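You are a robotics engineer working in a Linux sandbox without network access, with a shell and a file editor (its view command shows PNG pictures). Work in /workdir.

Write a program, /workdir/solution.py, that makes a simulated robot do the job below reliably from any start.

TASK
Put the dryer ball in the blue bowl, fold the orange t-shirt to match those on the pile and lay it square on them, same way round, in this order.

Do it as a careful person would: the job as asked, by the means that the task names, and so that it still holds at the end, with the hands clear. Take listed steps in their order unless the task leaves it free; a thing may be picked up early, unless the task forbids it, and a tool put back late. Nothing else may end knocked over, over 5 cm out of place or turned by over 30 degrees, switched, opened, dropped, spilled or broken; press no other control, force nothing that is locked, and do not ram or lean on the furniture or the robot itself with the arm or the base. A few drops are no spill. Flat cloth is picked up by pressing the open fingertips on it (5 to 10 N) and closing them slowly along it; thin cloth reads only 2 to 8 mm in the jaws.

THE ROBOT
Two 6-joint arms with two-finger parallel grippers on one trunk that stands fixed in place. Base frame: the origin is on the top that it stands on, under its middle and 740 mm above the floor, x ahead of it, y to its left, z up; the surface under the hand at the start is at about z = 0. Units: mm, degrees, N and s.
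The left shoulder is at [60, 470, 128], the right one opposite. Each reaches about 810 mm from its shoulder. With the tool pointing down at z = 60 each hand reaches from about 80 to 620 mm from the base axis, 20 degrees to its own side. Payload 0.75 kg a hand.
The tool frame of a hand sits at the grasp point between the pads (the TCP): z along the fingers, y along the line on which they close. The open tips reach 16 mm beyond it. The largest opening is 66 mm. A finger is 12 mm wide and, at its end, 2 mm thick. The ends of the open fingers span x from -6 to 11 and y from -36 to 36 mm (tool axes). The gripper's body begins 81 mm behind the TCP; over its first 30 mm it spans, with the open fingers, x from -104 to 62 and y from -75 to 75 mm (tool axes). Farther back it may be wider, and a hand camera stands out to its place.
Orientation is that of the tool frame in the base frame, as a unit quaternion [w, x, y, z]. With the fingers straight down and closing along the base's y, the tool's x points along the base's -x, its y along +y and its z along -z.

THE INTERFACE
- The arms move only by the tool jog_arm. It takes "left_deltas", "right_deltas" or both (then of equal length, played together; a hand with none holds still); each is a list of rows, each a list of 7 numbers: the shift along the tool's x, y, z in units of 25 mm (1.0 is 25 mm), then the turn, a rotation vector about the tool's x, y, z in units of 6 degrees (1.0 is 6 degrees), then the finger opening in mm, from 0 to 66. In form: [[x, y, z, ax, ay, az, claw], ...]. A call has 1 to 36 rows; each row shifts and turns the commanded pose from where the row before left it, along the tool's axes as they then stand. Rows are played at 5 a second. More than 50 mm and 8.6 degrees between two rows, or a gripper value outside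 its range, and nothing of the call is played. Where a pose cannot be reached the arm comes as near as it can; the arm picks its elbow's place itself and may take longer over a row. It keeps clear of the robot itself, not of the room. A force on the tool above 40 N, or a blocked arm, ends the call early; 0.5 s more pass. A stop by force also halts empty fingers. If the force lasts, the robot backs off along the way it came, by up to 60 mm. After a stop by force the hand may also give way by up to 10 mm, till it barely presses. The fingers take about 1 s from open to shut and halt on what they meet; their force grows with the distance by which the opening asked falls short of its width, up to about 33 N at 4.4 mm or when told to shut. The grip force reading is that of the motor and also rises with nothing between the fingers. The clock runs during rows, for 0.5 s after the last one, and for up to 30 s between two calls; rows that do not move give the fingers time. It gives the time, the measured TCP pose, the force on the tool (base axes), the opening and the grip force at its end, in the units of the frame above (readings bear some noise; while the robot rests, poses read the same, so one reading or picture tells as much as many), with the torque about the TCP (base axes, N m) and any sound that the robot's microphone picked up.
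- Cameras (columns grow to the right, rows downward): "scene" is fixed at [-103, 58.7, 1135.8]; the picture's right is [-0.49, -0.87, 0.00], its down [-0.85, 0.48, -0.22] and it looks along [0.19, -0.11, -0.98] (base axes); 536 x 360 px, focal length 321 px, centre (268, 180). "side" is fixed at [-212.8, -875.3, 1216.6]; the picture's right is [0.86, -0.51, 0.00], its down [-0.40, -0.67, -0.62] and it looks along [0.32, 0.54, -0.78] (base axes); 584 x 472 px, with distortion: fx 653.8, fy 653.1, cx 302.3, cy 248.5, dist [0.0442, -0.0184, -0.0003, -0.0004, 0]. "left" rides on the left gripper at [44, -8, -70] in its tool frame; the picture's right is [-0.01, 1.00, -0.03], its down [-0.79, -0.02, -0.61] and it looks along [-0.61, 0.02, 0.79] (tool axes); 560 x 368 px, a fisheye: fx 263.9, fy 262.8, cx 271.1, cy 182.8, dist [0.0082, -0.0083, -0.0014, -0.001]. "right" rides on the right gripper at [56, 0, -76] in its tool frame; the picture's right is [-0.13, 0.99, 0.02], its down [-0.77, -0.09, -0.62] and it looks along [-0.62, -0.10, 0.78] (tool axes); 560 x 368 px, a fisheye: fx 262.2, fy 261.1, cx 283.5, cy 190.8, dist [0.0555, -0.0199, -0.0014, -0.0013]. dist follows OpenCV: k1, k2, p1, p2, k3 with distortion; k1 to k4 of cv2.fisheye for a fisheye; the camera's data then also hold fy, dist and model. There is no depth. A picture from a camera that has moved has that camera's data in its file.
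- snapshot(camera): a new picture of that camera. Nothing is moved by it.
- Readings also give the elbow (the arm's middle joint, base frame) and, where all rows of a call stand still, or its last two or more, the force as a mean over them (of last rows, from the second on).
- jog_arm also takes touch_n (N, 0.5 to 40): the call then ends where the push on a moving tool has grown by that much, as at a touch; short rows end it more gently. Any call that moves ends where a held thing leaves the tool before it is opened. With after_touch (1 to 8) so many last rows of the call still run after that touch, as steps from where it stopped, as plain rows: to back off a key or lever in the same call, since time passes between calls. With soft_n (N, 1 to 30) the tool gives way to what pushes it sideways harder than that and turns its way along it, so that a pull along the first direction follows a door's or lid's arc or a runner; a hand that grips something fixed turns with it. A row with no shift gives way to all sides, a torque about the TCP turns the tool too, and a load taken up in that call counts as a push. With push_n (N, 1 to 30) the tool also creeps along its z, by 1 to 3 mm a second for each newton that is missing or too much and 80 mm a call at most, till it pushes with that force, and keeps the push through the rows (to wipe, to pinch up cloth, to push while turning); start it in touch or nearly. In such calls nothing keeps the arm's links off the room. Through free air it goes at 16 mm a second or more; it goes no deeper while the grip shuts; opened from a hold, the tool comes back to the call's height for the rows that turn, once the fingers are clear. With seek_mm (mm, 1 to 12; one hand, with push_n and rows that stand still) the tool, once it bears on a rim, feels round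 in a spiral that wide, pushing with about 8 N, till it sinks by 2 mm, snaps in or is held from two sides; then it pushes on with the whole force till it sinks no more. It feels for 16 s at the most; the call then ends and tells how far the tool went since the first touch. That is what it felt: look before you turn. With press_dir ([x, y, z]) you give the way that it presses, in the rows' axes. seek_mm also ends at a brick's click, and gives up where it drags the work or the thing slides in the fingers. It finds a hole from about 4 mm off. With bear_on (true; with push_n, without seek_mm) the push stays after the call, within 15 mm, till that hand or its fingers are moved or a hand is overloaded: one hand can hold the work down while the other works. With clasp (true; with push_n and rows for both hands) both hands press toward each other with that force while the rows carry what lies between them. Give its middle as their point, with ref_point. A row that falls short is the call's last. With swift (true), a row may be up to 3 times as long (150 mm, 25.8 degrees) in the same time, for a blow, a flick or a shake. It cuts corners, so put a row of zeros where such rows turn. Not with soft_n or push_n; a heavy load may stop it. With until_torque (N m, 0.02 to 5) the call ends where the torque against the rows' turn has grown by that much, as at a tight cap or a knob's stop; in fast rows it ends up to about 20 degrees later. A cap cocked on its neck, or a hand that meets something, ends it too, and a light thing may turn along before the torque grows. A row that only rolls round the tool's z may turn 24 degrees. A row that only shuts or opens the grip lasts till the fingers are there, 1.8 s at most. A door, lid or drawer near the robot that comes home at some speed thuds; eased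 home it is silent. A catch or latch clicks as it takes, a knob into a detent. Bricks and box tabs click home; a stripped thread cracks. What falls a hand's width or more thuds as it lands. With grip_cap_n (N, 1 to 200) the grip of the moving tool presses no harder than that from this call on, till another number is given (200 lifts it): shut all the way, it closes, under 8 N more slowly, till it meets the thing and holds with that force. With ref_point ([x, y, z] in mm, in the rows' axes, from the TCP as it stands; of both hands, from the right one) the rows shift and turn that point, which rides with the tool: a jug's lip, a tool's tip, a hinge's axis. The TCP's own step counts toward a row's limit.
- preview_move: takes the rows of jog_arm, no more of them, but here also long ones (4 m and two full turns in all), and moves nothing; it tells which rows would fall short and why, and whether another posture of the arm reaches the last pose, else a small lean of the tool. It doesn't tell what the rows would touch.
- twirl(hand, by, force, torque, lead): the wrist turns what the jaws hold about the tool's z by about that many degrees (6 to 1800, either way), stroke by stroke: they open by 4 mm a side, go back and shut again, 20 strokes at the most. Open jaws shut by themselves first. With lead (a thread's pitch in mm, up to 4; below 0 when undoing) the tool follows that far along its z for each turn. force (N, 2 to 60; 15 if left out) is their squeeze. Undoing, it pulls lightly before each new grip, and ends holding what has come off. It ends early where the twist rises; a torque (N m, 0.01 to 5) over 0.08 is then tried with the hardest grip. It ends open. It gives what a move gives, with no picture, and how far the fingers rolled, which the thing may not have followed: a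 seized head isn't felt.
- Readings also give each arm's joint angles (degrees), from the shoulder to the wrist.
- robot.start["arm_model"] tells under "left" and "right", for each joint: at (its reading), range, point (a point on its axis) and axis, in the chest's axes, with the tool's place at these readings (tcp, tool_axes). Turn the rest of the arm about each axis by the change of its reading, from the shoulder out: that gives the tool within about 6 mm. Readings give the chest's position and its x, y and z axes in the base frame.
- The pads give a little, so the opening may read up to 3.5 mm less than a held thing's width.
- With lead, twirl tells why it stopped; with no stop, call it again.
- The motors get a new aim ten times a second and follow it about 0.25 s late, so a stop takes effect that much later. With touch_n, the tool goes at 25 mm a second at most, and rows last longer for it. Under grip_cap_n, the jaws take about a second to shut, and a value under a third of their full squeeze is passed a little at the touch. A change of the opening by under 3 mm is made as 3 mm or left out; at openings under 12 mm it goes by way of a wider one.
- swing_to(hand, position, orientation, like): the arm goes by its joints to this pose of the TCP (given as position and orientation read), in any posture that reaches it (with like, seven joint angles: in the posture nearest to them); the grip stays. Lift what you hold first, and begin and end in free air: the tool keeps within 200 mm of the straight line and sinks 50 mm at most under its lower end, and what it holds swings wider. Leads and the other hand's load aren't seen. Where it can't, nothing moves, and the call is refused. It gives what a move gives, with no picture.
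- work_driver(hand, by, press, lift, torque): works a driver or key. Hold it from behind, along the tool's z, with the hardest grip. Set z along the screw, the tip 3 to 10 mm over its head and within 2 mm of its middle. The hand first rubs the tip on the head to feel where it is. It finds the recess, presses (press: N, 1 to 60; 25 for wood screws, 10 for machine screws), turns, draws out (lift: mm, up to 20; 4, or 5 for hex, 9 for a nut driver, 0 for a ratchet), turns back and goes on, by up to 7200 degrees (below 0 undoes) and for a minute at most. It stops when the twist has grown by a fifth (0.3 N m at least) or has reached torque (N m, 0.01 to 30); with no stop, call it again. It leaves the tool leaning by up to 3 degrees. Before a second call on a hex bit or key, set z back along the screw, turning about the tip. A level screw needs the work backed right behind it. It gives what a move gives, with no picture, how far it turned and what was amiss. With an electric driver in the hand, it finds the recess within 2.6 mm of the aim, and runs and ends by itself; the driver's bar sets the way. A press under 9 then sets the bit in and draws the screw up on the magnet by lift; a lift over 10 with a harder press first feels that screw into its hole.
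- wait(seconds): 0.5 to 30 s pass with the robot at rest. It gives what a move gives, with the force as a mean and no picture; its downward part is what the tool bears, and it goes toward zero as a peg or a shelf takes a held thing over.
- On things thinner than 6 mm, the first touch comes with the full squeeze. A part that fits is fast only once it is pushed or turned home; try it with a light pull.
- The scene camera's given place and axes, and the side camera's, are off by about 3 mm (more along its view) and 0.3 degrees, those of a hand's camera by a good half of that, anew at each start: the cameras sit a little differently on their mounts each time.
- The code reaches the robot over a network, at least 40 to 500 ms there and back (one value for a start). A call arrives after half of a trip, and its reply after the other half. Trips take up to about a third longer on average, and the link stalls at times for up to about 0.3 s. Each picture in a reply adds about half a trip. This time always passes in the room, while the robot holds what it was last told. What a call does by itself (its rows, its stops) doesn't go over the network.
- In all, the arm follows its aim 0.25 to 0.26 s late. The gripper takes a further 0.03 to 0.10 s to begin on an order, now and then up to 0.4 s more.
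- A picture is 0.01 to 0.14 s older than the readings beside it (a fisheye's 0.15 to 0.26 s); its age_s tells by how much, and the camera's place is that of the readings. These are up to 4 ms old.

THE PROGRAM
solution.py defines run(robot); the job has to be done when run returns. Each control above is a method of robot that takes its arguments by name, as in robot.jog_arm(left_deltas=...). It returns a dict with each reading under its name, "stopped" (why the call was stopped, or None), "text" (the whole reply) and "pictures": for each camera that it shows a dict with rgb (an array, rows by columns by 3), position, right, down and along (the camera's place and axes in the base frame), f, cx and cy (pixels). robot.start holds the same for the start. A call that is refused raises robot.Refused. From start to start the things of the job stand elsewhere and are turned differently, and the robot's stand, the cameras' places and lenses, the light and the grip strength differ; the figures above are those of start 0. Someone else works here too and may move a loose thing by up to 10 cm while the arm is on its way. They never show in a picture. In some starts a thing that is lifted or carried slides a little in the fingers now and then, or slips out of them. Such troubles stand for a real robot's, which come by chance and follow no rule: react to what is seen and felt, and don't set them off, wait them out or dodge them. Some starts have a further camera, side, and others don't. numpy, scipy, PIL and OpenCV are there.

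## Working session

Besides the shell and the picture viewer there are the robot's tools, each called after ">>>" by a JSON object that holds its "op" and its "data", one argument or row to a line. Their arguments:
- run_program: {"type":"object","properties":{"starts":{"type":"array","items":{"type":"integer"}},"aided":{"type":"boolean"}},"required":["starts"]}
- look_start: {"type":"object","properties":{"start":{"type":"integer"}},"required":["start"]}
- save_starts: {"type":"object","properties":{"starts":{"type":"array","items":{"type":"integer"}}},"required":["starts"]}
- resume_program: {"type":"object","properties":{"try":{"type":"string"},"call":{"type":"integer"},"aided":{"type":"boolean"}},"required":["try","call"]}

Start 0 reads:
time_s: 0.0
left_position: [288.1, 0.1, 222.5]
left_orientation: [-0.004, 0.004, 1.0, 0.008]
left_ft_force: [2.1, -2.8, 2.5]
left_ft_torque: [0.06, 0.03, 0.01]
left_grip_width: 65.9
left_finger_force: 0.1
left_joint angles: [64.1, 43.6, 0.0, 23.2, 0.1, 114.2, 63.7]
left_elbow: [168.9, 244.9, 303.8]
right_position: [340.6, -313.2, 253.9]
right_orientation: [-0.007, 0.0, 1.0, -0.003]
right_ft_force: [-0.1, 0.3, -0.5]
right_ft_torque: [0.0, -0.04, 0.06]
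right_grip_width: 65.9
right_finger_force: 0.0
right_joint angles: [29.1, -6.5, 0.0, 92.5, 0.2, 94.8, 29.1]
right_elbow: [82.0, -458.1, 432.9]
chest position: [0.1, 0.1, 128.0]
chest axes: [[1.0, -0.0002, 0.0], [0.0002, 1.0, 0.0], [0.0, 0.0, 1.0]]
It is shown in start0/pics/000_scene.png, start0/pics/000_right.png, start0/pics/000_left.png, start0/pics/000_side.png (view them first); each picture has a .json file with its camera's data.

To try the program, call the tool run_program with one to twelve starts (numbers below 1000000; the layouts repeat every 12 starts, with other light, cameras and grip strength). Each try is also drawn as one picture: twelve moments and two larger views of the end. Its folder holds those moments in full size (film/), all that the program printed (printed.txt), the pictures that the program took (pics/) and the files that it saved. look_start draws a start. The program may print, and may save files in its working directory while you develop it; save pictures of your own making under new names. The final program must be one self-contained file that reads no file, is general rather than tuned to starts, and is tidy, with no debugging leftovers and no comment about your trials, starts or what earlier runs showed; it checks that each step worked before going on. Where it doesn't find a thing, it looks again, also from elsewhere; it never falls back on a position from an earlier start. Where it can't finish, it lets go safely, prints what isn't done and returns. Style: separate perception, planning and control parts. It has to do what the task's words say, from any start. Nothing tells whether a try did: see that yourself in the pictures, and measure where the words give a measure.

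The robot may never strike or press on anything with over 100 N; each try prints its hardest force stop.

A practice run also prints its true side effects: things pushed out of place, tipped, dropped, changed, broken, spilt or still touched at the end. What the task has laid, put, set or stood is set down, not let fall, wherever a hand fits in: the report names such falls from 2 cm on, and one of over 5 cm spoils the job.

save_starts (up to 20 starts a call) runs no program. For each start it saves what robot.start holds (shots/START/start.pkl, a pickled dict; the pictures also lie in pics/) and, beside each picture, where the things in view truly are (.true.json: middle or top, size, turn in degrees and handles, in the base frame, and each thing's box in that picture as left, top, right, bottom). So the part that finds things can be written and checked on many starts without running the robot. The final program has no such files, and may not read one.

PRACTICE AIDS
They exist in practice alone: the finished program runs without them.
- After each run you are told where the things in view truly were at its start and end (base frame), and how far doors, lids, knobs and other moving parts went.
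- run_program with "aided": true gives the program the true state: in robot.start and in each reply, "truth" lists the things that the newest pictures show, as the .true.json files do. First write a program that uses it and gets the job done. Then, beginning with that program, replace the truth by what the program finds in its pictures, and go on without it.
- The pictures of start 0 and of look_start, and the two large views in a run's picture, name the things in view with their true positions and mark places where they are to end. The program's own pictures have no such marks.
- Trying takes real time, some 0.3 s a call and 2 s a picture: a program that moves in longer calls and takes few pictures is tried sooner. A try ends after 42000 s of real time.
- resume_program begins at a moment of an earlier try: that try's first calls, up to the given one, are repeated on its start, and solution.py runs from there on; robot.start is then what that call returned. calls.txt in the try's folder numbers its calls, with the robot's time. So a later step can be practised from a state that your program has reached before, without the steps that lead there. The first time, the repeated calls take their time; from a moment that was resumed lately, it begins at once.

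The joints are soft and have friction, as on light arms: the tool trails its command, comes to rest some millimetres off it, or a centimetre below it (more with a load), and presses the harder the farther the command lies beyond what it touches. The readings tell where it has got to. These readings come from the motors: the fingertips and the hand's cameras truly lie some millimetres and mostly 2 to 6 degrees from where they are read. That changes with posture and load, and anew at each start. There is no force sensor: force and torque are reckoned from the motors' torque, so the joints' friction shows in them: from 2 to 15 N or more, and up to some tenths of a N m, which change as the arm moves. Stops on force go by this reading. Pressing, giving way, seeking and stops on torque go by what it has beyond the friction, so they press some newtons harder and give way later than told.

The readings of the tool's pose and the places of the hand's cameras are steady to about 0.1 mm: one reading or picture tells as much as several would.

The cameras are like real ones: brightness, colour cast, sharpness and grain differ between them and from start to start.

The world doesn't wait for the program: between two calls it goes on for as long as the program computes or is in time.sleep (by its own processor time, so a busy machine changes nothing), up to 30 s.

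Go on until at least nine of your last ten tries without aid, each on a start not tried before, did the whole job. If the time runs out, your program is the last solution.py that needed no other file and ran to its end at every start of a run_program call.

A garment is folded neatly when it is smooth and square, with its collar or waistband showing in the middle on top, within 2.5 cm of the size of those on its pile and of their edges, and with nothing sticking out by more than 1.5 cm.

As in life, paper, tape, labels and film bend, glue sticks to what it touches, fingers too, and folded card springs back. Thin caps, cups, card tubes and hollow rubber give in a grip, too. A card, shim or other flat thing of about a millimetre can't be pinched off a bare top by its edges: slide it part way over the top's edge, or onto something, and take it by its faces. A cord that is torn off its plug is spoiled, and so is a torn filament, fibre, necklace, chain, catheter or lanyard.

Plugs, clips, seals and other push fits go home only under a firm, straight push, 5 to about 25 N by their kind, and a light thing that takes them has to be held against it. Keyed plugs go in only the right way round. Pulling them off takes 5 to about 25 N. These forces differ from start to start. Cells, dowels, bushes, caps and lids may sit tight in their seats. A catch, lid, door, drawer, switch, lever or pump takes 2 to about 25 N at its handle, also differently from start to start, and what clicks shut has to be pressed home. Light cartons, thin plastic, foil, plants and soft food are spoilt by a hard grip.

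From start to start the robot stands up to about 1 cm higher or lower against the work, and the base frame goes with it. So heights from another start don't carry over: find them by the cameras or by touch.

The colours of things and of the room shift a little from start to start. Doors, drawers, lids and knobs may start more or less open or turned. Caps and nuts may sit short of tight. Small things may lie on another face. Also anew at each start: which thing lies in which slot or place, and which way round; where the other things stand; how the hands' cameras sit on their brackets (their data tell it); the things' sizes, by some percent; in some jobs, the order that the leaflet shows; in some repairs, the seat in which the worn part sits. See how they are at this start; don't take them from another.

```bash
cd /workdir; ls -laR . | head -50; for f in start0/pics/*.json; do echo $f; cat $f; echo; done; nproc; free -g; python3 -c "import cv2, scipy, numpy; print(cv2.__version__, scipy.__version__, numpy.__version__)"; pip list 2>/dev/null
```

```text
.:
total 16
drwxr-xr-x  4 agent agent 4096 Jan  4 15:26 .
drwxr-xr-x 22 root  root  4096 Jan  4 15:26 ..
drwxr-xr-x  2 agent agent 4096 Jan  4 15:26 pics
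drwxr-xr-x  3 agent agent 4096 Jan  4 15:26 start0

./pics:
total 8
drwxr-xr-x 2 agent agent 4096 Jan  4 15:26 .
drwxr-xr-x 4 agent agent 4096 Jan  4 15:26 ..

./start0:
total 12
drwxr-xr-x 3 agent agent 4096 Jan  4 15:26 .
drwxr-xr-x 4 agent agent 4096 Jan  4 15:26 ..
drwxr-xr-x 2 agent agent 4096 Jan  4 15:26 pics

./start0/pics:
total 1232
drwxr-xr-x 2 agent agent   4096 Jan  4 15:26 .
drwxr-xr-x 3 agent agent   4096 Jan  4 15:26 ..
-rw-r--r-- 1 agent agent    270 Jan  1  1970 000_left.json
-rw-r--r-- 1 agent agent 287596 Jan  1  1970 000_left.png
-rw-r--r-- 1 agent agent    275 Jan  1  1970 000_right.json
-rw-r--r-- 1 agent agent 235887 Jan  1  1970 000_right.png
-rw-r--r-- 1 agent agent    195 Jan  1  1970 000_scene.json
-rw-r--r-- 1 agent agent 332968 Jan  1  1970 000_scene.png
-rw-r--r-- 1 agent agent    275 Jan  1  1970 000_side.json
-rw-r--r-- 1 agent agent 372141 Jan  1  1970 000_side.png
start0/pics/000_left.json
{"position": [244.8, -8.7, 293.0], "right": [0.0148, 0.9989, 0.0445], "down": [0.7952, -0.0387, 0.6052], "along": [0.6062, 0.0264, -0.7948], "f": 263.9, "cx": 271.1, "cy": 182.8, "fy": 262.8, "dist": [0.0082, -0.0083, -0.0014, -0.001], "model": "fisheye", "age_s": 0.18}
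start0/pics/000_right.json
{"position": [286.4, -312.0, 330.6], "right": [0.1334, 0.9908, -0.0231], "down": [0.7826, -0.0911, 0.6157], "along": [0.608, -0.1002, -0.7876], "f": 262.2, "cx": 283.5, "cy": 190.8, "fy": 261.1, "dist": [0.0555, -0.0199, -0.0014, -0.0013], "model": "fisheye", "age_s": 0.203}
start0/pics/000_scene.json
{"position": [-103.0, 58.7, 1135.8], "right": [-0.4914, -0.8709, 0.0], "down": [-0.8502, 0.4797, -0.217], "along": [0.189, -0.1066, -0.9762], "f": 320.6, "cx": 268.0, "cy": 180.0, "age_s": 0.059}
start0/pics/000_side.json
{"position": [-212.8, -875.3, 1216.6], "right": [0.861, -0.5086, 0.0], "down": [-0.3974, -0.6728, -0.624], "along": [0.3174, 0.5373, -0.7814], "f": 653.8, "cx": 302.3, "cy": 248.5, "fy": 653.1, "dist": [0.0442, -0.0184, -0.0003, -0.0004, 0], "model": "radial", "age_s": 0.07}
2
               total        used        free      shared  buff/cache   available
Mem:               3           0           3           0           0           3
Swap:              0           0           0
4.12.0 1.16.1 2.3.5
```

View /workdir/start0/pics/000_scene.png

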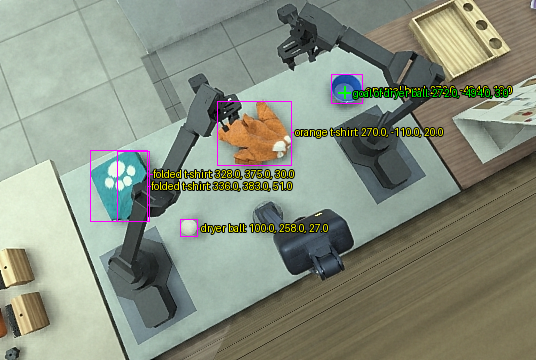

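View /workdir/start0/pics/000_side.png

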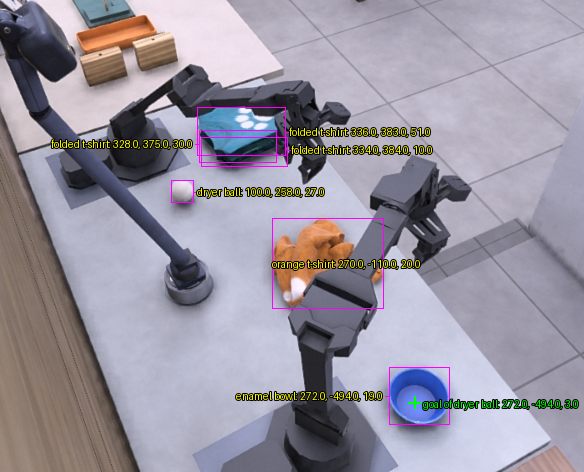

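View /workdir/start0/pics/000_left.png

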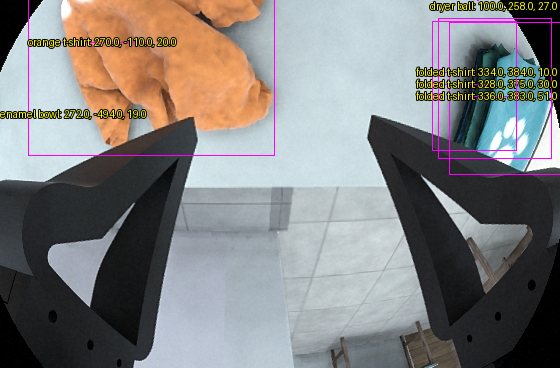

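View /workdir/start0/pics/000_right.png

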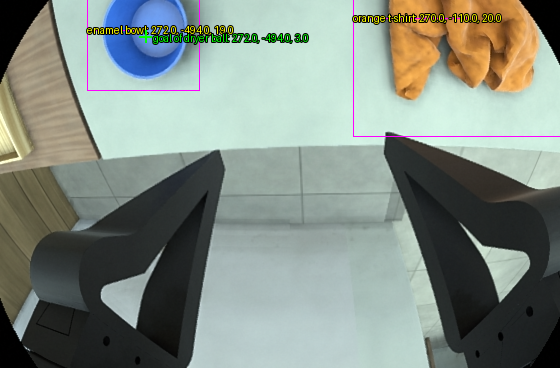

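>>> {"op": "save_starts", "data": {
  "starts": [0,1,2,3,4,5,6,7,8,9,10,11,12,13,14,15,16,17,18,19]
}}

```text
shots/0: start.pkl, pics/000_scene.true.json, pics/000_right.true.json, pics/000_left.true.json, pics/000_side.true.json
shots/1: start.pkl, pics/000_scene.true.json, pics/000_right.true.json, pics/000_left.true.json, pics/000_side.true.json
shots/2: start.pkl, pics/000_scene.true.json, pics/000_right.true.json, pics/000_left.true.json, pics/000_side.true.json
shots/3: start.pkl, pics/000_scene.true.json, pics/000_right.true.json, pics/000_left.true.json, pics/000_side.true.json
shots/4: start.pkl, pics/000_scene.true.json, pics/000_right.true.json, pics/000_left.true.json, pics/000_side.true.json
shots/5: start.pkl, pics/000_scene.true.json, pics/000_right.true.json, pics/000_left.true.json, pics/000_side.true.json
shots/6: start.pkl, pics/000_scene.true.json, pics/000_right.true.json, pics/000_left.true.json, pics/000_side.true.json
shots/7: start.pkl, pics/000_scene.true.json, pics/000_right.true.json, pics/000_left.true.json, pics/000_side.true.json
shots/8: start.pkl, pics/000_scene.true.json, pics/000_right.true.json, pics/000_left.true.json, pics/000_side.true.json
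shots/9: start.pkl, pics/000_scene.true.json, pics/000_right.true.json, pics/000_left.true.json, pics/000_side.true.json
shots/10: start.pkl, pics/000_scene.true.json, pics/000_right.true.json, pics/000_left.true.json, pics/000_side.true.json
shots/11: start.pkl, pics/000_scene.true.json, pics/000_right.true.json, pics/000_left.true.json, pics/000_side.true.json
shots/12: start.pkl, pics/000_scene.true.json, pics/000_right.true.json, pics/000_left.true.json, pics/000_side.true.json
shots/13: start.pkl, pics/000_scene.true.json, pics/000_right.true.json, pics/000_left.true.json, pics/000_side.true.json
shots/14: start.pkl, pics/000_scene.true.json, pics/000_right.true.json, pics/000_left.true.json, pics/000_side.true.json
shots/15: start.pkl, pics/000_scene.true.json, pics/000_right.true.json, pics/000_left.true.json, pics/000_side.true.json
shots/16: start.pkl, pics/000_scene.true.json, pics/000_right.true.json, pics/000_left.true.json, pics/000_side.true.json
shots/17: start.pkl, pics/000_scene.true.json, pics/000_right.true.json, pics/000_left.true.json, pics/000_side.true.json
shots/18: start.pkl, pics/000_scene.true.json, pics/000_right.true.json, pics/000_left.true.json, pics/000_side.true.json
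shots/19: start.pkl, pics/000_scene.true.json, pics/000_right.true.json, pics/000_left.true.json, pics/000_side.true.json
```

```bash
cd /workdir; mkdir -p v; python3 -c "
import pickle,cv2,numpy as np
for cam in ['scene','side']:
  for part in range(2):
    ims=[]
    for s in range(part*6,part*6+6):
        d=pickle.load(open(f'shots/{s}/start.pkl','rb'))
        p=d['pictures'].get(cam)
        im=np.zeros((480,640,3),np.uint8)
        if p is not None:
            r=p['rgb']; im[:r.shape[0],:r.shape[1]]=r[:480,:640,::-1]
            print(s,cam,{a:(b if a!='rgb' else b.shape) for a,b in p.items()})
        cv2.putText(im,str(s),(5,20),0,0.7,(0,0,255),2)
        ims.append(im)
    cv2.imwrite(f'v/{cam}{part}.png',np.vstack([np.hstack(ims[:3]),np.hstack(ims[3:])]))
"
```

```text
0 scene {'position': array([-103. ,   58.7, 1135.8]), 'right': array([-0.4914, -0.8709,  0.    ]), 'down': array([-0.8502,  0.4797, -0.217 ]), 'along': array([ 0.189 , -0.1066, -0.9762]), 'f': 320.6, 'cx': 268.0, 'cy': 180.0, 'age_s': 0.059, 'rgb': (360, 536, 3)}
1 scene {'position': array([  94.7,  110.2, 1183.8]), 'right': array([ 0.1022,  0.9939, -0.0404]), 'down': array([ 0.9946, -0.1028, -0.013 ]), 'along': array([-0.0171, -0.0388, -0.9991]), 'f': 401.9, 'cx': 268.0, 'cy': 180.0, 'age_s': 0.069, 'rgb': (360, 536, 3)}
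2 scene {'position': array([  -8. ,  174.9, 1104.2]), 'right': array([-0.894, -0.448,  0.   ]), 'down': array([-0.4376,  0.8732, -0.2145]), 'along': array([ 0.0961, -0.1918, -0.9767]), 'f': 269.5, 'cx': 268.0, 'cy': 180.0, 'age_s': 0.039, 'rgb': (360, 536, 3)}
3 scene {'position': array([ -35.1,  -27.3, 1074.5]), 'right': array([ 0.9622, -0.2723,  0.    ]), 'down': array([-0.2719, -0.9606, -0.0584]), 'along': array([ 0.0159,  0.0562, -0.9983]), 'f': 346.5, 'cx': 268.0, 'cy': 180.0, 'age_s': 0.04, 'rgb': (360, 536, 3)}
4 scene {'position': array([ 256.8,  -54.8, 1093.6]), 'right': array([0.381 , 0.9246, 0.    ]), 'down': array([ 0.9094, -0.3748, -0.1802]), 'along': array([-0.1666,  0.0686, -0.9836]), 'f': 340.0, 'cx': 268.0, 'cy': 180.0, 'age_s': 0.104, 'rgb': (360, 536, 3)}
5 scene {'position': array([ -20.4,  -62.4, 1083.9]), 'right': array([ 0.5878, -0.809 ,  0.    ]), 'down': array([-0.8007, -0.5818, -0.1424]), 'along': array([ 0.1152,  0.0837, -0.9898]), 'f': 427.4, 'cx': 268.0, 'cy': 180.0, 'age_s': 0.086, 'rgb': (360, 536, 3)}
6 scene {'position': array([  49.2, -125.6, 1101.3]), 'right': array([ 0.7744, -0.6327,  0.    ]), 'down': array([-0.6247, -0.7646, -0.1584]), 'along': array([ 0.1002,  0.1226, -0.9874]), 'f': 388.6, 'cx': 268.0, 'cy': 180.0, 'age_s': 0.102, 'rgb': (360, 536, 3)}
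7 scene {'position': array([ 82.3, -65. , 990.1]), 'right': array([0.9921, 0.1251, 0.    ]), 'down': array([ 0.1242, -0.9852, -0.1177]), 'along': array([-0.0147,  0.1168, -0.993 ]), 'f': 375.9, 'cx': 268.0, 'cy': 180.0, 'age_s': 0.105, 'rgb': (360, 536, 3)}
8 scene {'position': array([ -42.4,   46.7, 1031.2]), 'right': array([-0.4055, -0.9141,  0.    ]), 'down': array([-0.9079,  0.4027, -0.1167]), 'along': array([ 0.1067, -0.0473, -0.9932]), 'f': 305.4, 'cx': 268.0, 'cy': 180.0, 'age_s': 0.042, 'rgb': (360, 536, 3)}
9 scene {'position': array([ 202.8,  142.3, 1093. ]), 'right': array([-0.6081,  0.7938,  0.    ]), 'down': array([ 0.7627,  0.5843, -0.2774]), 'along': array([-0.2202, -0.1687, -0.9608]), 'f': 417.9, 'cx': 268.0, 'cy': 180.0, 'age_s': 0.082, 'rgb': (360, 536, 3)}
10 scene {'position': array([ -15.2, -110.8, 1102.6]), 'right': array([ 0.955 , -0.2965,  0.    ]), 'down': array([-0.293 , -0.9437, -0.1537]), 'along': array([ 0.0456,  0.1468, -0.9881]), 'f': 390.0, 'cx': 268.0, 'cy': 180.0, 'age_s': 0.053, 'rgb': (360, 536, 3)}
11 scene {'position': array([   4.5,  -68.4, 1051.9]), 'right': array([ 0.6222, -0.7828,  0.    ]), 'down': array([-0.7805, -0.6204, -0.0769]), 'along': array([ 0.0602,  0.0479, -0.997 ]), 'f': 437.4, 'cx': 268.0, 'cy': 180.0, 'age_s': 0.1, 'rgb': (360, 536, 3)}
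0 side {'position': array([-212.8, -875.3, 1216.6]), 'right': array([ 0.861 , -0.5086,  0.    ]), 'down': array([-0.3974, -0.6728, -0.624 ]), 'along': array([ 0.3174,  0.5373, -0.7814]), 'f': 653.8, 'cx': 302.3, 'cy': 248.5, 'fy': 653.1, 'dist': array([ 0.0442, -0.0184, -0.0003, -0.0004,  0.    ]), 'model': 'radial', 'age_s': 0.07, 'rgb': (472, 584, 3)}
1 side {'position': array([-129.9,  984.5, 1125.1]), 'right': array([-0.9251, -0.3797,  0.    ]), 'down': array([-0.2557,  0.623 , -0.7393]), 'along': array([ 0.2807, -0.6839, -0.6734]), 'f': 640.9, 'cx': 290.6, 'cy': 244.1, 'fy': 639.9, 'dist': array([ 0.0435, -0.0178, -0.0003, -0.0013,  0.    ]), 'model': 'radial', 'age_s': 0.088, 'rgb': (472, 584, 3)}
2 side {'position': array([ 734.5, -115.2,  919.1]), 'right': array([0.0572, 0.9984, 0.    ]), 'down': array([ 0.7845, -0.045 , -0.6185]), 'along': array([-0.6175,  0.0354, -0.7858]), 'f': 545.5, 'cx': 296.3, 'cy': 234.7, 'fy': 544.8, 'dist': array([ 0.0989, -0.0291,  0.0001, -0.002 ,  0.    ]), 'model': 'radial', 'age_s': 0.02, 'rgb': (472, 584, 3)}
3 side {'position': array([-65.6, 640.6, 807.4]), 'right': array([-0.9976, -0.0696,  0.    ]), 'down': array([-0.0518,  0.7423, -0.668 ]), 'along': array([ 0.0465, -0.6664, -0.7441]), 'f': 465.1, 'cx': 282.8, 'cy': 234.5, 'fy': 465.3, 'dist': array([ 0.1   , -0.0095,  0.0011, -0.0014,  0.    ]), 'model': 'radial', 'age_s': 0.051, 'rgb': (472, 584, 3)}
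4 side {'position': array([1053.4,  322.1,  991.6]), 'right': array([-0.3439,  0.939 ,  0.    ]), 'down': array([ 0.6092,  0.2231, -0.761 ]), 'along': array([-0.7146, -0.2617, -0.6487]), 'f': 640.9, 'cx': 287.4, 'cy': 232.9, 'fy': 641.2, 'dist': array([ 0.0379, -0.01  , -0.0003, -0.0023,  0.    ]), 'model': 'radial', 'age_s': 0.114, 'rgb': (472, 584, 3)}
5 side {'position': array([ 116.9,  722.6, 1191.1]), 'right': array([-0.9896,  0.144 ,  0.    ]), 'down': array([ 0.1178,  0.8096, -0.5751]), 'along': array([-0.0828, -0.5691, -0.8181]), 'f': 647.3, 'cx': 281.9, 'cy': 242.7, 'fy': 649.4, 'dist': array([ 0.0457, -0.0035,  0.    , -0.0024,  0.    ]), 'model': 'radial', 'age_s': 0.092, 'rgb': (472, 584, 3)}
6 side {'position': array([-80.5, 645.4, 745.3]), 'right': array([-0.9918, -0.128 ,  0.    ]), 'down': array([-0.0832,  0.6443, -0.7603]), 'along': array([ 0.0973, -0.754 , -0.6496]), 'f': 577.1, 'cx': 289.7, 'cy': 228.6, 'fy': 576.1, 'dist': array([ 0.0483, -0.0031,  0.0004,  0.0005,  0.    ]), 'model': 'radial', 'age_s': 0.087, 'rgb': (472, 584, 3)}
7 side {'position': array([-230.6,  631.2, 1123.9]), 'right': array([-0.8619, -0.507 ,  0.    ]), 'down': array([-0.4173,  0.7095, -0.5679]), 'along': array([ 0.2879, -0.4895, -0.8231]), 'f': 634.6, 'cx': 288.1, 'cy': 242.2, 'fy': 633.5, 'dist': array([ 0.0536,  0.0063, -0.0008,  0.0009,  0.    ]), 'model': 'radial', 'age_s': 0.093, 'rgb': (472, 584, 3)}
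8 side {'position': array([-70.2, 592.3, 760.4]), 'right': array([-0.996 , -0.0898,  0.    ]), 'down': array([-0.0632,  0.7008, -0.7105]), 'along': array([ 0.0638, -0.7077, -0.7036]), 'f': 548.8, 'cx': 288.0, 'cy': 237.3, 'fy': 548.3, 'dist': array([ 0.0489, -0.01  , -0.0003, -0.0004,  0.    ]), 'model': 'radial', 'age_s': 0.082, 'rgb': (472, 584, 3)}
9 side {'position': array([1153.4,  106.1,  841.5]), 'right': array([-0.1543,  0.988 ,  0.    ]), 'down': array([ 0.5254,  0.082 , -0.8469]), 'along': array([-0.8367, -0.1306, -0.5318]), 'f': 653.8, 'cx': 275.8, 'cy': 239.8, 'fy': 652.4, 'dist': array([ 0.0771, -0.0089,  0.0007,  0.0007,  0.    ]), 'model': 'radial', 'age_s': 0.088, 'rgb': (472, 584, 3)}
10 side {'position': array([1025.3,  -83.3, 1013.1]), 'right': array([0.0716, 0.9974, 0.    ]), 'down': array([ 0.6717, -0.0482, -0.7393]), 'along': array([-0.7374,  0.0529, -0.6734]), 'f': 628.3, 'cx': 288.3, 'cy': 239.3, 'fy': 627.9, 'dist': array([ 0.0606,  0.0032, -0.0002,  0.0004,  0.    ]), 'model': 'radial', 'age_s': 0.086, 'rgb': (472, 584, 3)}
11 side {'position': array([-151.6,  528.9,  789.8]), 'right': array([-0.9267, -0.3758,  0.    ]), 'down': array([-0.267 ,  0.6583, -0.7038]), 'along': array([ 0.2645, -0.6522, -0.7104]), 'f': 527.5, 'cx': 289.7, 'cy': 236.0, 'fy': 528.3, 'dist': array([ 0.0653, -0.0182,  0.0012, -0.0011,  0.    ]), 'model': 'radial', 'age_s': 0.086, 'rgb': (472, 584, 3)}
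```

View /workdir/v/scene0.png

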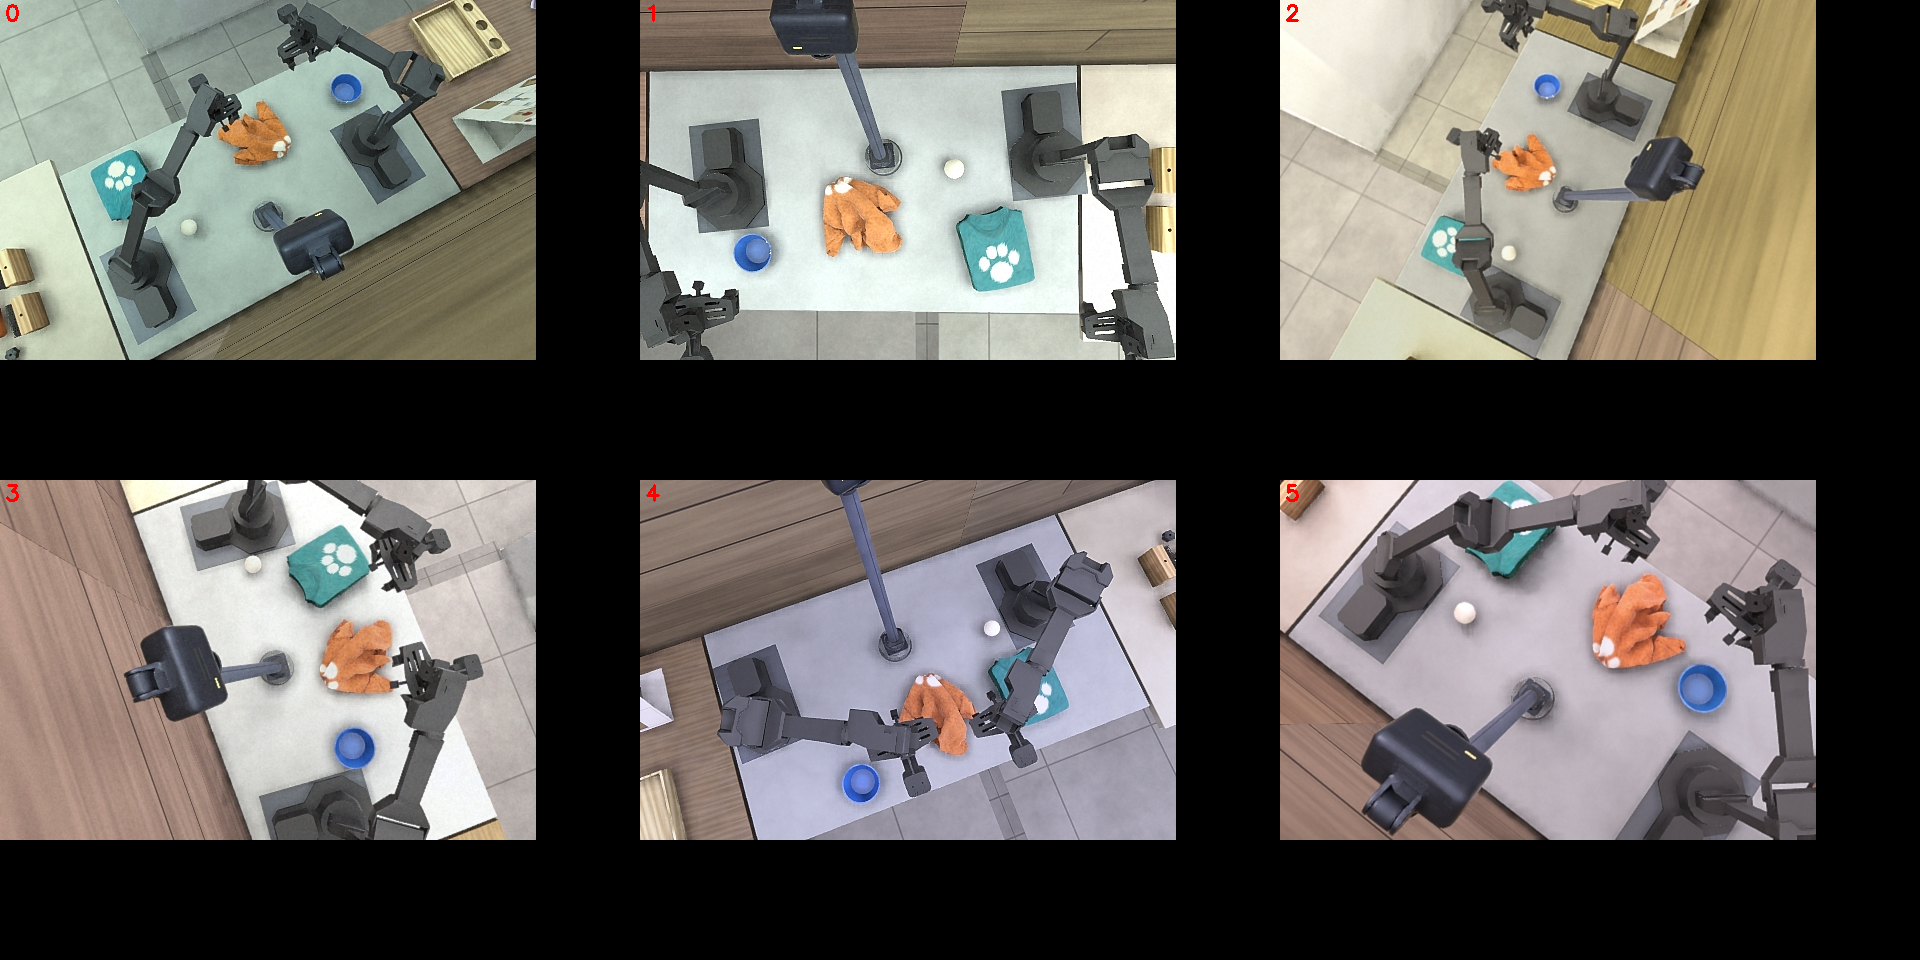

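View /workdir/v/scene1.png

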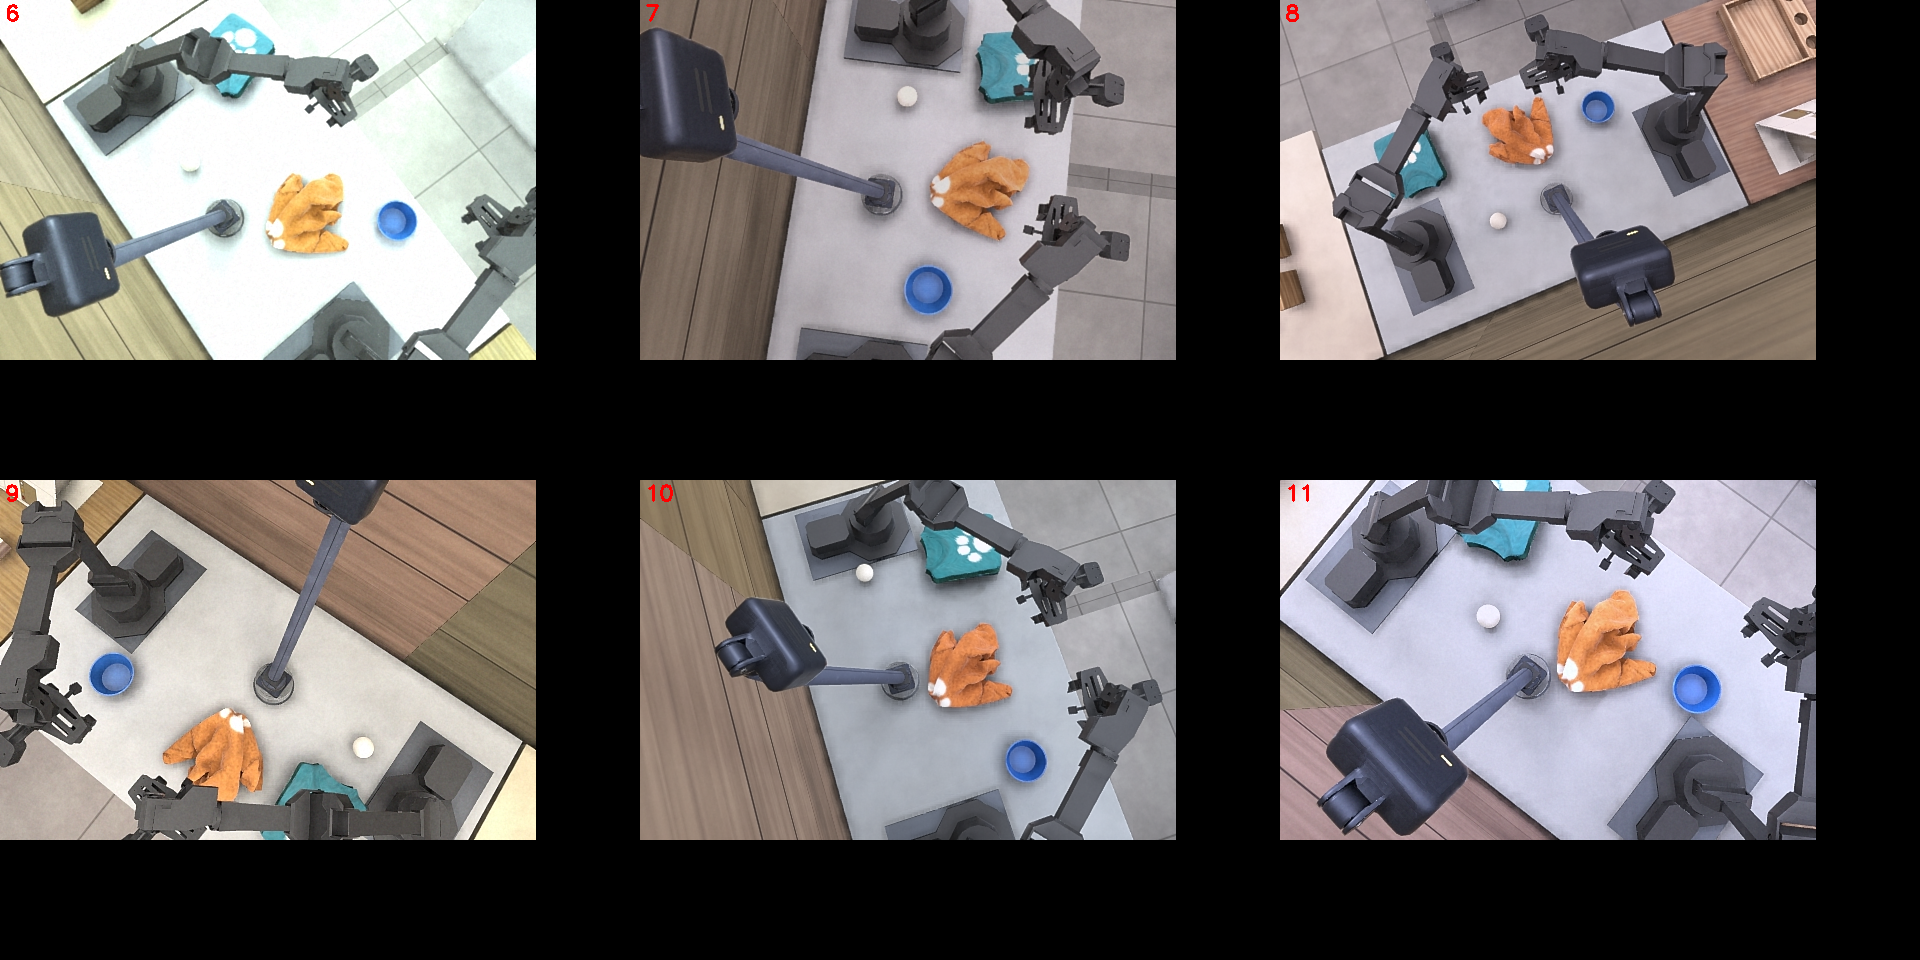

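View /workdir/v/side0.png

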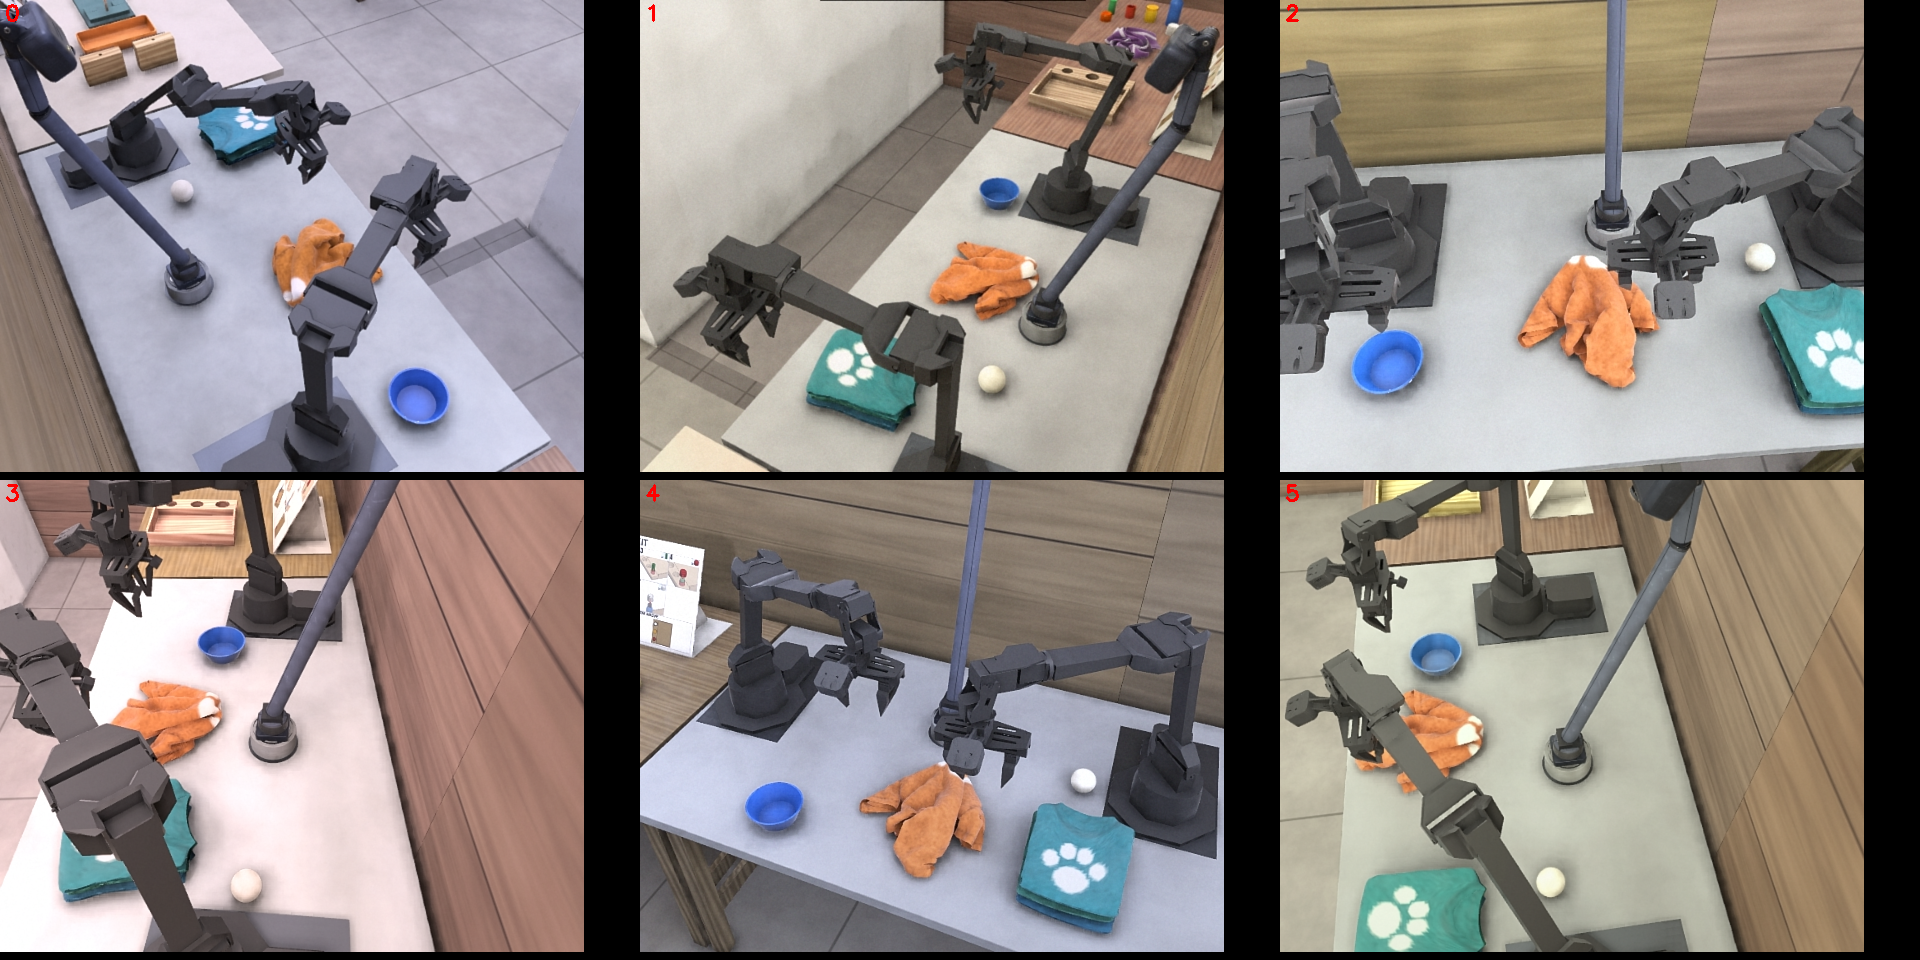

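```bash
cd /workdir; python3 -c "
import json,glob
for s in range(20):
    seen={}
    for f in glob.glob(f'shots/{s}/pics/*.true.json'):
        for t in json.load(open(f))['things']:
            t.pop('box',None)
            seen[json.dumps(t)]=t
    print('---',s)
    for t in sorted(seen.values(),key=lambda t:(t['name'],t.get('centre',[0,0,0])[2])):
        if t['name'] in('blue bowl',): continue
        print(' ',t['name'][:8],*[ (str([int(x) for x in v]) if isinstance(v,list) and not isinstance(v[0],list) else v) for k,v in t.items() if k not in ('name','corners','tilt','own_corners','foot_top_z')])
"
```

```text
--- 0
  dryer ba [100, 258, 27] [57, 57, 54] 71.0
  enamel b [272, -494, 19] [118, 118, 40] 97.0
  folded t [334, 384, 10] [189, 229, 21] 89.0
  folded t [328, 375, 30] [189, 229, 21] 92.0
  folded t [336, 383, 51] [189, 229, 21] 91.0
  orange t [270, -110, 20] 67.0 0.28 [281, -158, 1]
--- 1
  dryer ba [56, 201, 26] [57, 57, 54] -123.0
  enamel b [237, -402, 20] [112, 112, 43] 83.0
  folded t [289, 289, 9] [189, 229, 21] 95.0
  folded t [285, 283, 30] [189, 229, 21] 97.0
  folded t [291, 293, 51] [189, 229, 21] 96.0
  orange t [157, -86, 20] 66.0 0.28 [161, -135, 0]
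  side bru [284, 767, 39] [76, 124, 81] 84.0
--- 2
  dryer ba [105, 292, 21] [57, 57, 55] 118.0
  enamel b [294, -416, 13] [117, 117, 38] 52.0
  folded t [300, 360, 4] [189, 229, 21] 92.0
  folded t [294, 351, 25] [189, 229, 21] 95.0
  folded t [301, 358, 46] [189, 229, 21] 93.0
  orange t [205, -49, 15] 61.0 0.29 [185, -94, -5]
--- 3
  dryer ba [18, 328, 21] [52, 52, 50] -59.0
  enamel b [158, -292, 17] [123, 123, 41] 103.0
  folded t [232, 250, 6] [189, 229, 21] 105.0
  folded t [229, 243, 27] [189, 229, 21] 108.0
  folded t [233, 254, 48] [189, 229, 21] 107.0
  orange t [242, -38, 17] 63.0 0.29 [235, -86, -3]
--- 4
  dryer ba [73, 311, 24] [51, 51, 49] 72.0
  enamel b [357, -252, 20] [111, 111, 40] 75.0
  folded t [283, 334, 10] [189, 229, 21] 88.0
  folded t [276, 326, 31] [189, 229, 21] 90.0
  folded t [284, 332, 52] [189, 229, 21] 89.0
  orange t [249, 45, 21] 67.0 0.28 [224, 3, 1]
--- 5
  dryer ba [72, 268, 24] [54, 54, 52] 17.0
  enamel b [266, -323, 17] [121, 121, 38] 69.0
  folded t [308, 320, 8] [189, 229, 21] 82.0
  folded t [301, 312, 28] [189, 229, 21] 85.0
  folded t [307, 313, 50] [189, 229, 21] 84.0
  orange t [296, -90, 18] 65.0 0.29 [272, -133, -1]
--- 6
  dryer ba [23, 187, 17] [55, 55, 53] -88.0
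  enamel b [365, -310, 11] [112, 112, 42] 94.0
  folded t [311, 355, 0] [189, 229, 21] 100.0
  folded t [307, 350, 21] [189, 229, 21] 103.0
  folded t [312, 358, 42] [189, 229, 21] 102.0
  orange t [180, -134, 11] 57.0 0.28 [155, -177, -8]
--- 7
  dryer ba [33, 269, 16] [54, 54, 52] -140.0
  enamel b [150, -222, 9] [121, 121, 38] 103.0
  folded t [316, 382, 0] [189, 229, 21] 98.0
  folded t [312, 374, 21] [189, 229, 21] 101.0
  folded t [318, 385, 42] [189, 229, 21] 100.0
  orange t [242, 55, 11] 57.0 0.29 [233, 7, -8]
--- 8
  dryer ba [11, 204, 25] [54, 54, 52] -77.0
  enamel b [224, -253, 19] [112, 112, 40] 101.0
  folded t [305, 394, 9] [189, 229, 21] 88.0
  folded t [297, 386, 30] [189, 229, 21] 90.0
  folded t [305, 393, 51] [189, 229, 21] 89.0
  orange t [243, 22, 20] 66.0 0.29 [242, -27, 0]
--- 9
  dryer ba [-4, 279, 23] [53, 53, 50] 82.0
  enamel b [240, -349, 18] [117, 117, 40] 61.0
  folded t [204, 277, 8] [189, 229, 21] 90.0
  folded t [196, 268, 29] [189, 229, 21] 93.0
  folded t [204, 274, 50] [189, 229, 21] 92.0
  orange t [230, 13, 19] 65.0 0.29 [225, -36, -1]
--- 10
  dryer ba [-5, 331, 19] [50, 50, 48] 40.0
  enamel b [257, -308, 15] [111, 111, 41] 53.0
  folded t [282, 324, 4] [189, 229, 21] 79.0
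  folded t [275, 320, 25] [189, 229, 21] 81.0
  folded t [281, 317, 46] [189, 229, 21] 80.0
  orange t [179, -21, 15] 61.0 0.29 [182, -70, -4]
--- 11
  dryer ba [52, 163, 23] [56, 56, 53] 119.0
  enamel b [221, -325, 17] [112, 112, 42] 64.0
  folded t [271, 292, 6] [189, 229, 21] 104.0
  folded t [267, 287, 27] [189, 229, 21] 106.0
  folded t [272, 296, 48] [189, 229, 21] 105.0
  orange t [160, -83, 17] 63.0 0.29 [136, -127, -3]
--- 12
  dryer ba [100, 258, 27] [57, 57, 54] 71.0
  enamel b [272, -494, 19] [118, 118, 40] 97.0
  folded t [334, 384, 10] [189, 229, 21] 89.0
  folded t [328, 375, 30] [189, 229, 21] 92.0
  folded t [336, 383, 51] [189, 229, 21] 91.0
  orange t [270, -110, 20] 67.0 0.28 [281, -158, 1]
--- 13
  dryer ba [56, 200, 26] [57, 57, 54] -123.0
  enamel b [237, -402, 20] [112, 112, 43] 83.0
  folded t [289, 289, 9] [189, 229, 21] 95.0
  folded t [285, 283, 30] [189, 229, 21] 97.0
  folded t [291, 293, 51] [189, 229, 21] 96.0
  orange t [157, -86, 20] 66.0 0.28 [161, -135, 0]
  side bru [284, 767, 39] [76, 124, 81] 84.0
--- 14
  dryer ba [105, 292, 21] [57, 57, 55] 118.0
  enamel b [294, -416, 13] [117, 117, 38] 52.0
  folded t [300, 360, 4] [189, 229, 21] 92.0
  folded t [293, 351, 25] [189, 229, 21] 95.0
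  folded t [301, 358, 46] [189, 229, 21] 93.0
  orange t [205, -49, 15] 61.0 0.29 [185, -94, -5]
--- 15
  dryer ba [18, 328, 21] [52, 52, 50] -59.0
  enamel b [158, -292, 17] [123, 123, 41] 103.0
  folded t [232, 250, 6] [189, 229, 21] 105.0
  folded t [229, 243, 27] [189, 229, 21] 108.0
  folded t [233, 254, 48] [189, 229, 21] 107.0
  orange t [242, -38, 17] 63.0 0.29 [235, -86, -3]
--- 16
  dryer ba [73, 311, 24] [51, 51, 49] 72.0
  enamel b [357, -252, 20] [111, 111, 40] 75.0
  folded t [283, 334, 10] [189, 229, 21] 88.0
  folded t [276, 326, 31] [189, 229, 21] 90.0
  folded t [284, 332, 52] [189, 229, 21] 89.0
  orange t [249, 45, 21] 67.0 0.28 [224, 3, 1]
--- 17
  dryer ba [72, 268, 24] [54, 54, 52] 17.0
  enamel b [266, -323, 17] [121, 121, 38] 69.0
  folded t [308, 320, 8] [189, 229, 21] 82.0
  folded t [301, 312, 28] [189, 229, 21] 85.0
  folded t [307, 313, 50] [189, 229, 21] 84.0
  orange t [296, -90, 18] 65.0 0.29 [272, -133, -1]
--- 18
  dryer ba [23, 187, 17] [55, 55, 53] -88.0
  enamel b [364, -310, 11] [112, 112, 42] 94.0
  folded t [311, 355, 0] [189, 229, 21] 100.0
  folded t [307, 350, 21] [189, 229, 21] 103.0
  folded t [313, 358, 42] [189, 229, 21] 102.0
  orange t [180, -134, 11] 57.0 0.28 [155, -177, -8]
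--- 19
  dryer ba [33, 269, 16] [54, 54, 52] -140.0
  enamel b [150, -222, 9] [121, 121, 38] 103.0
  folded t [316, 381, 0] [189, 229, 21] 98.0
  folded t [312, 374, 21] [189, 229, 21] 101.0
  folded t [318, 385, 42] [189, 229, 21] 100.0
  orange t [242, 55, 11] 57.0 0.29 [233, 7, -8]
```

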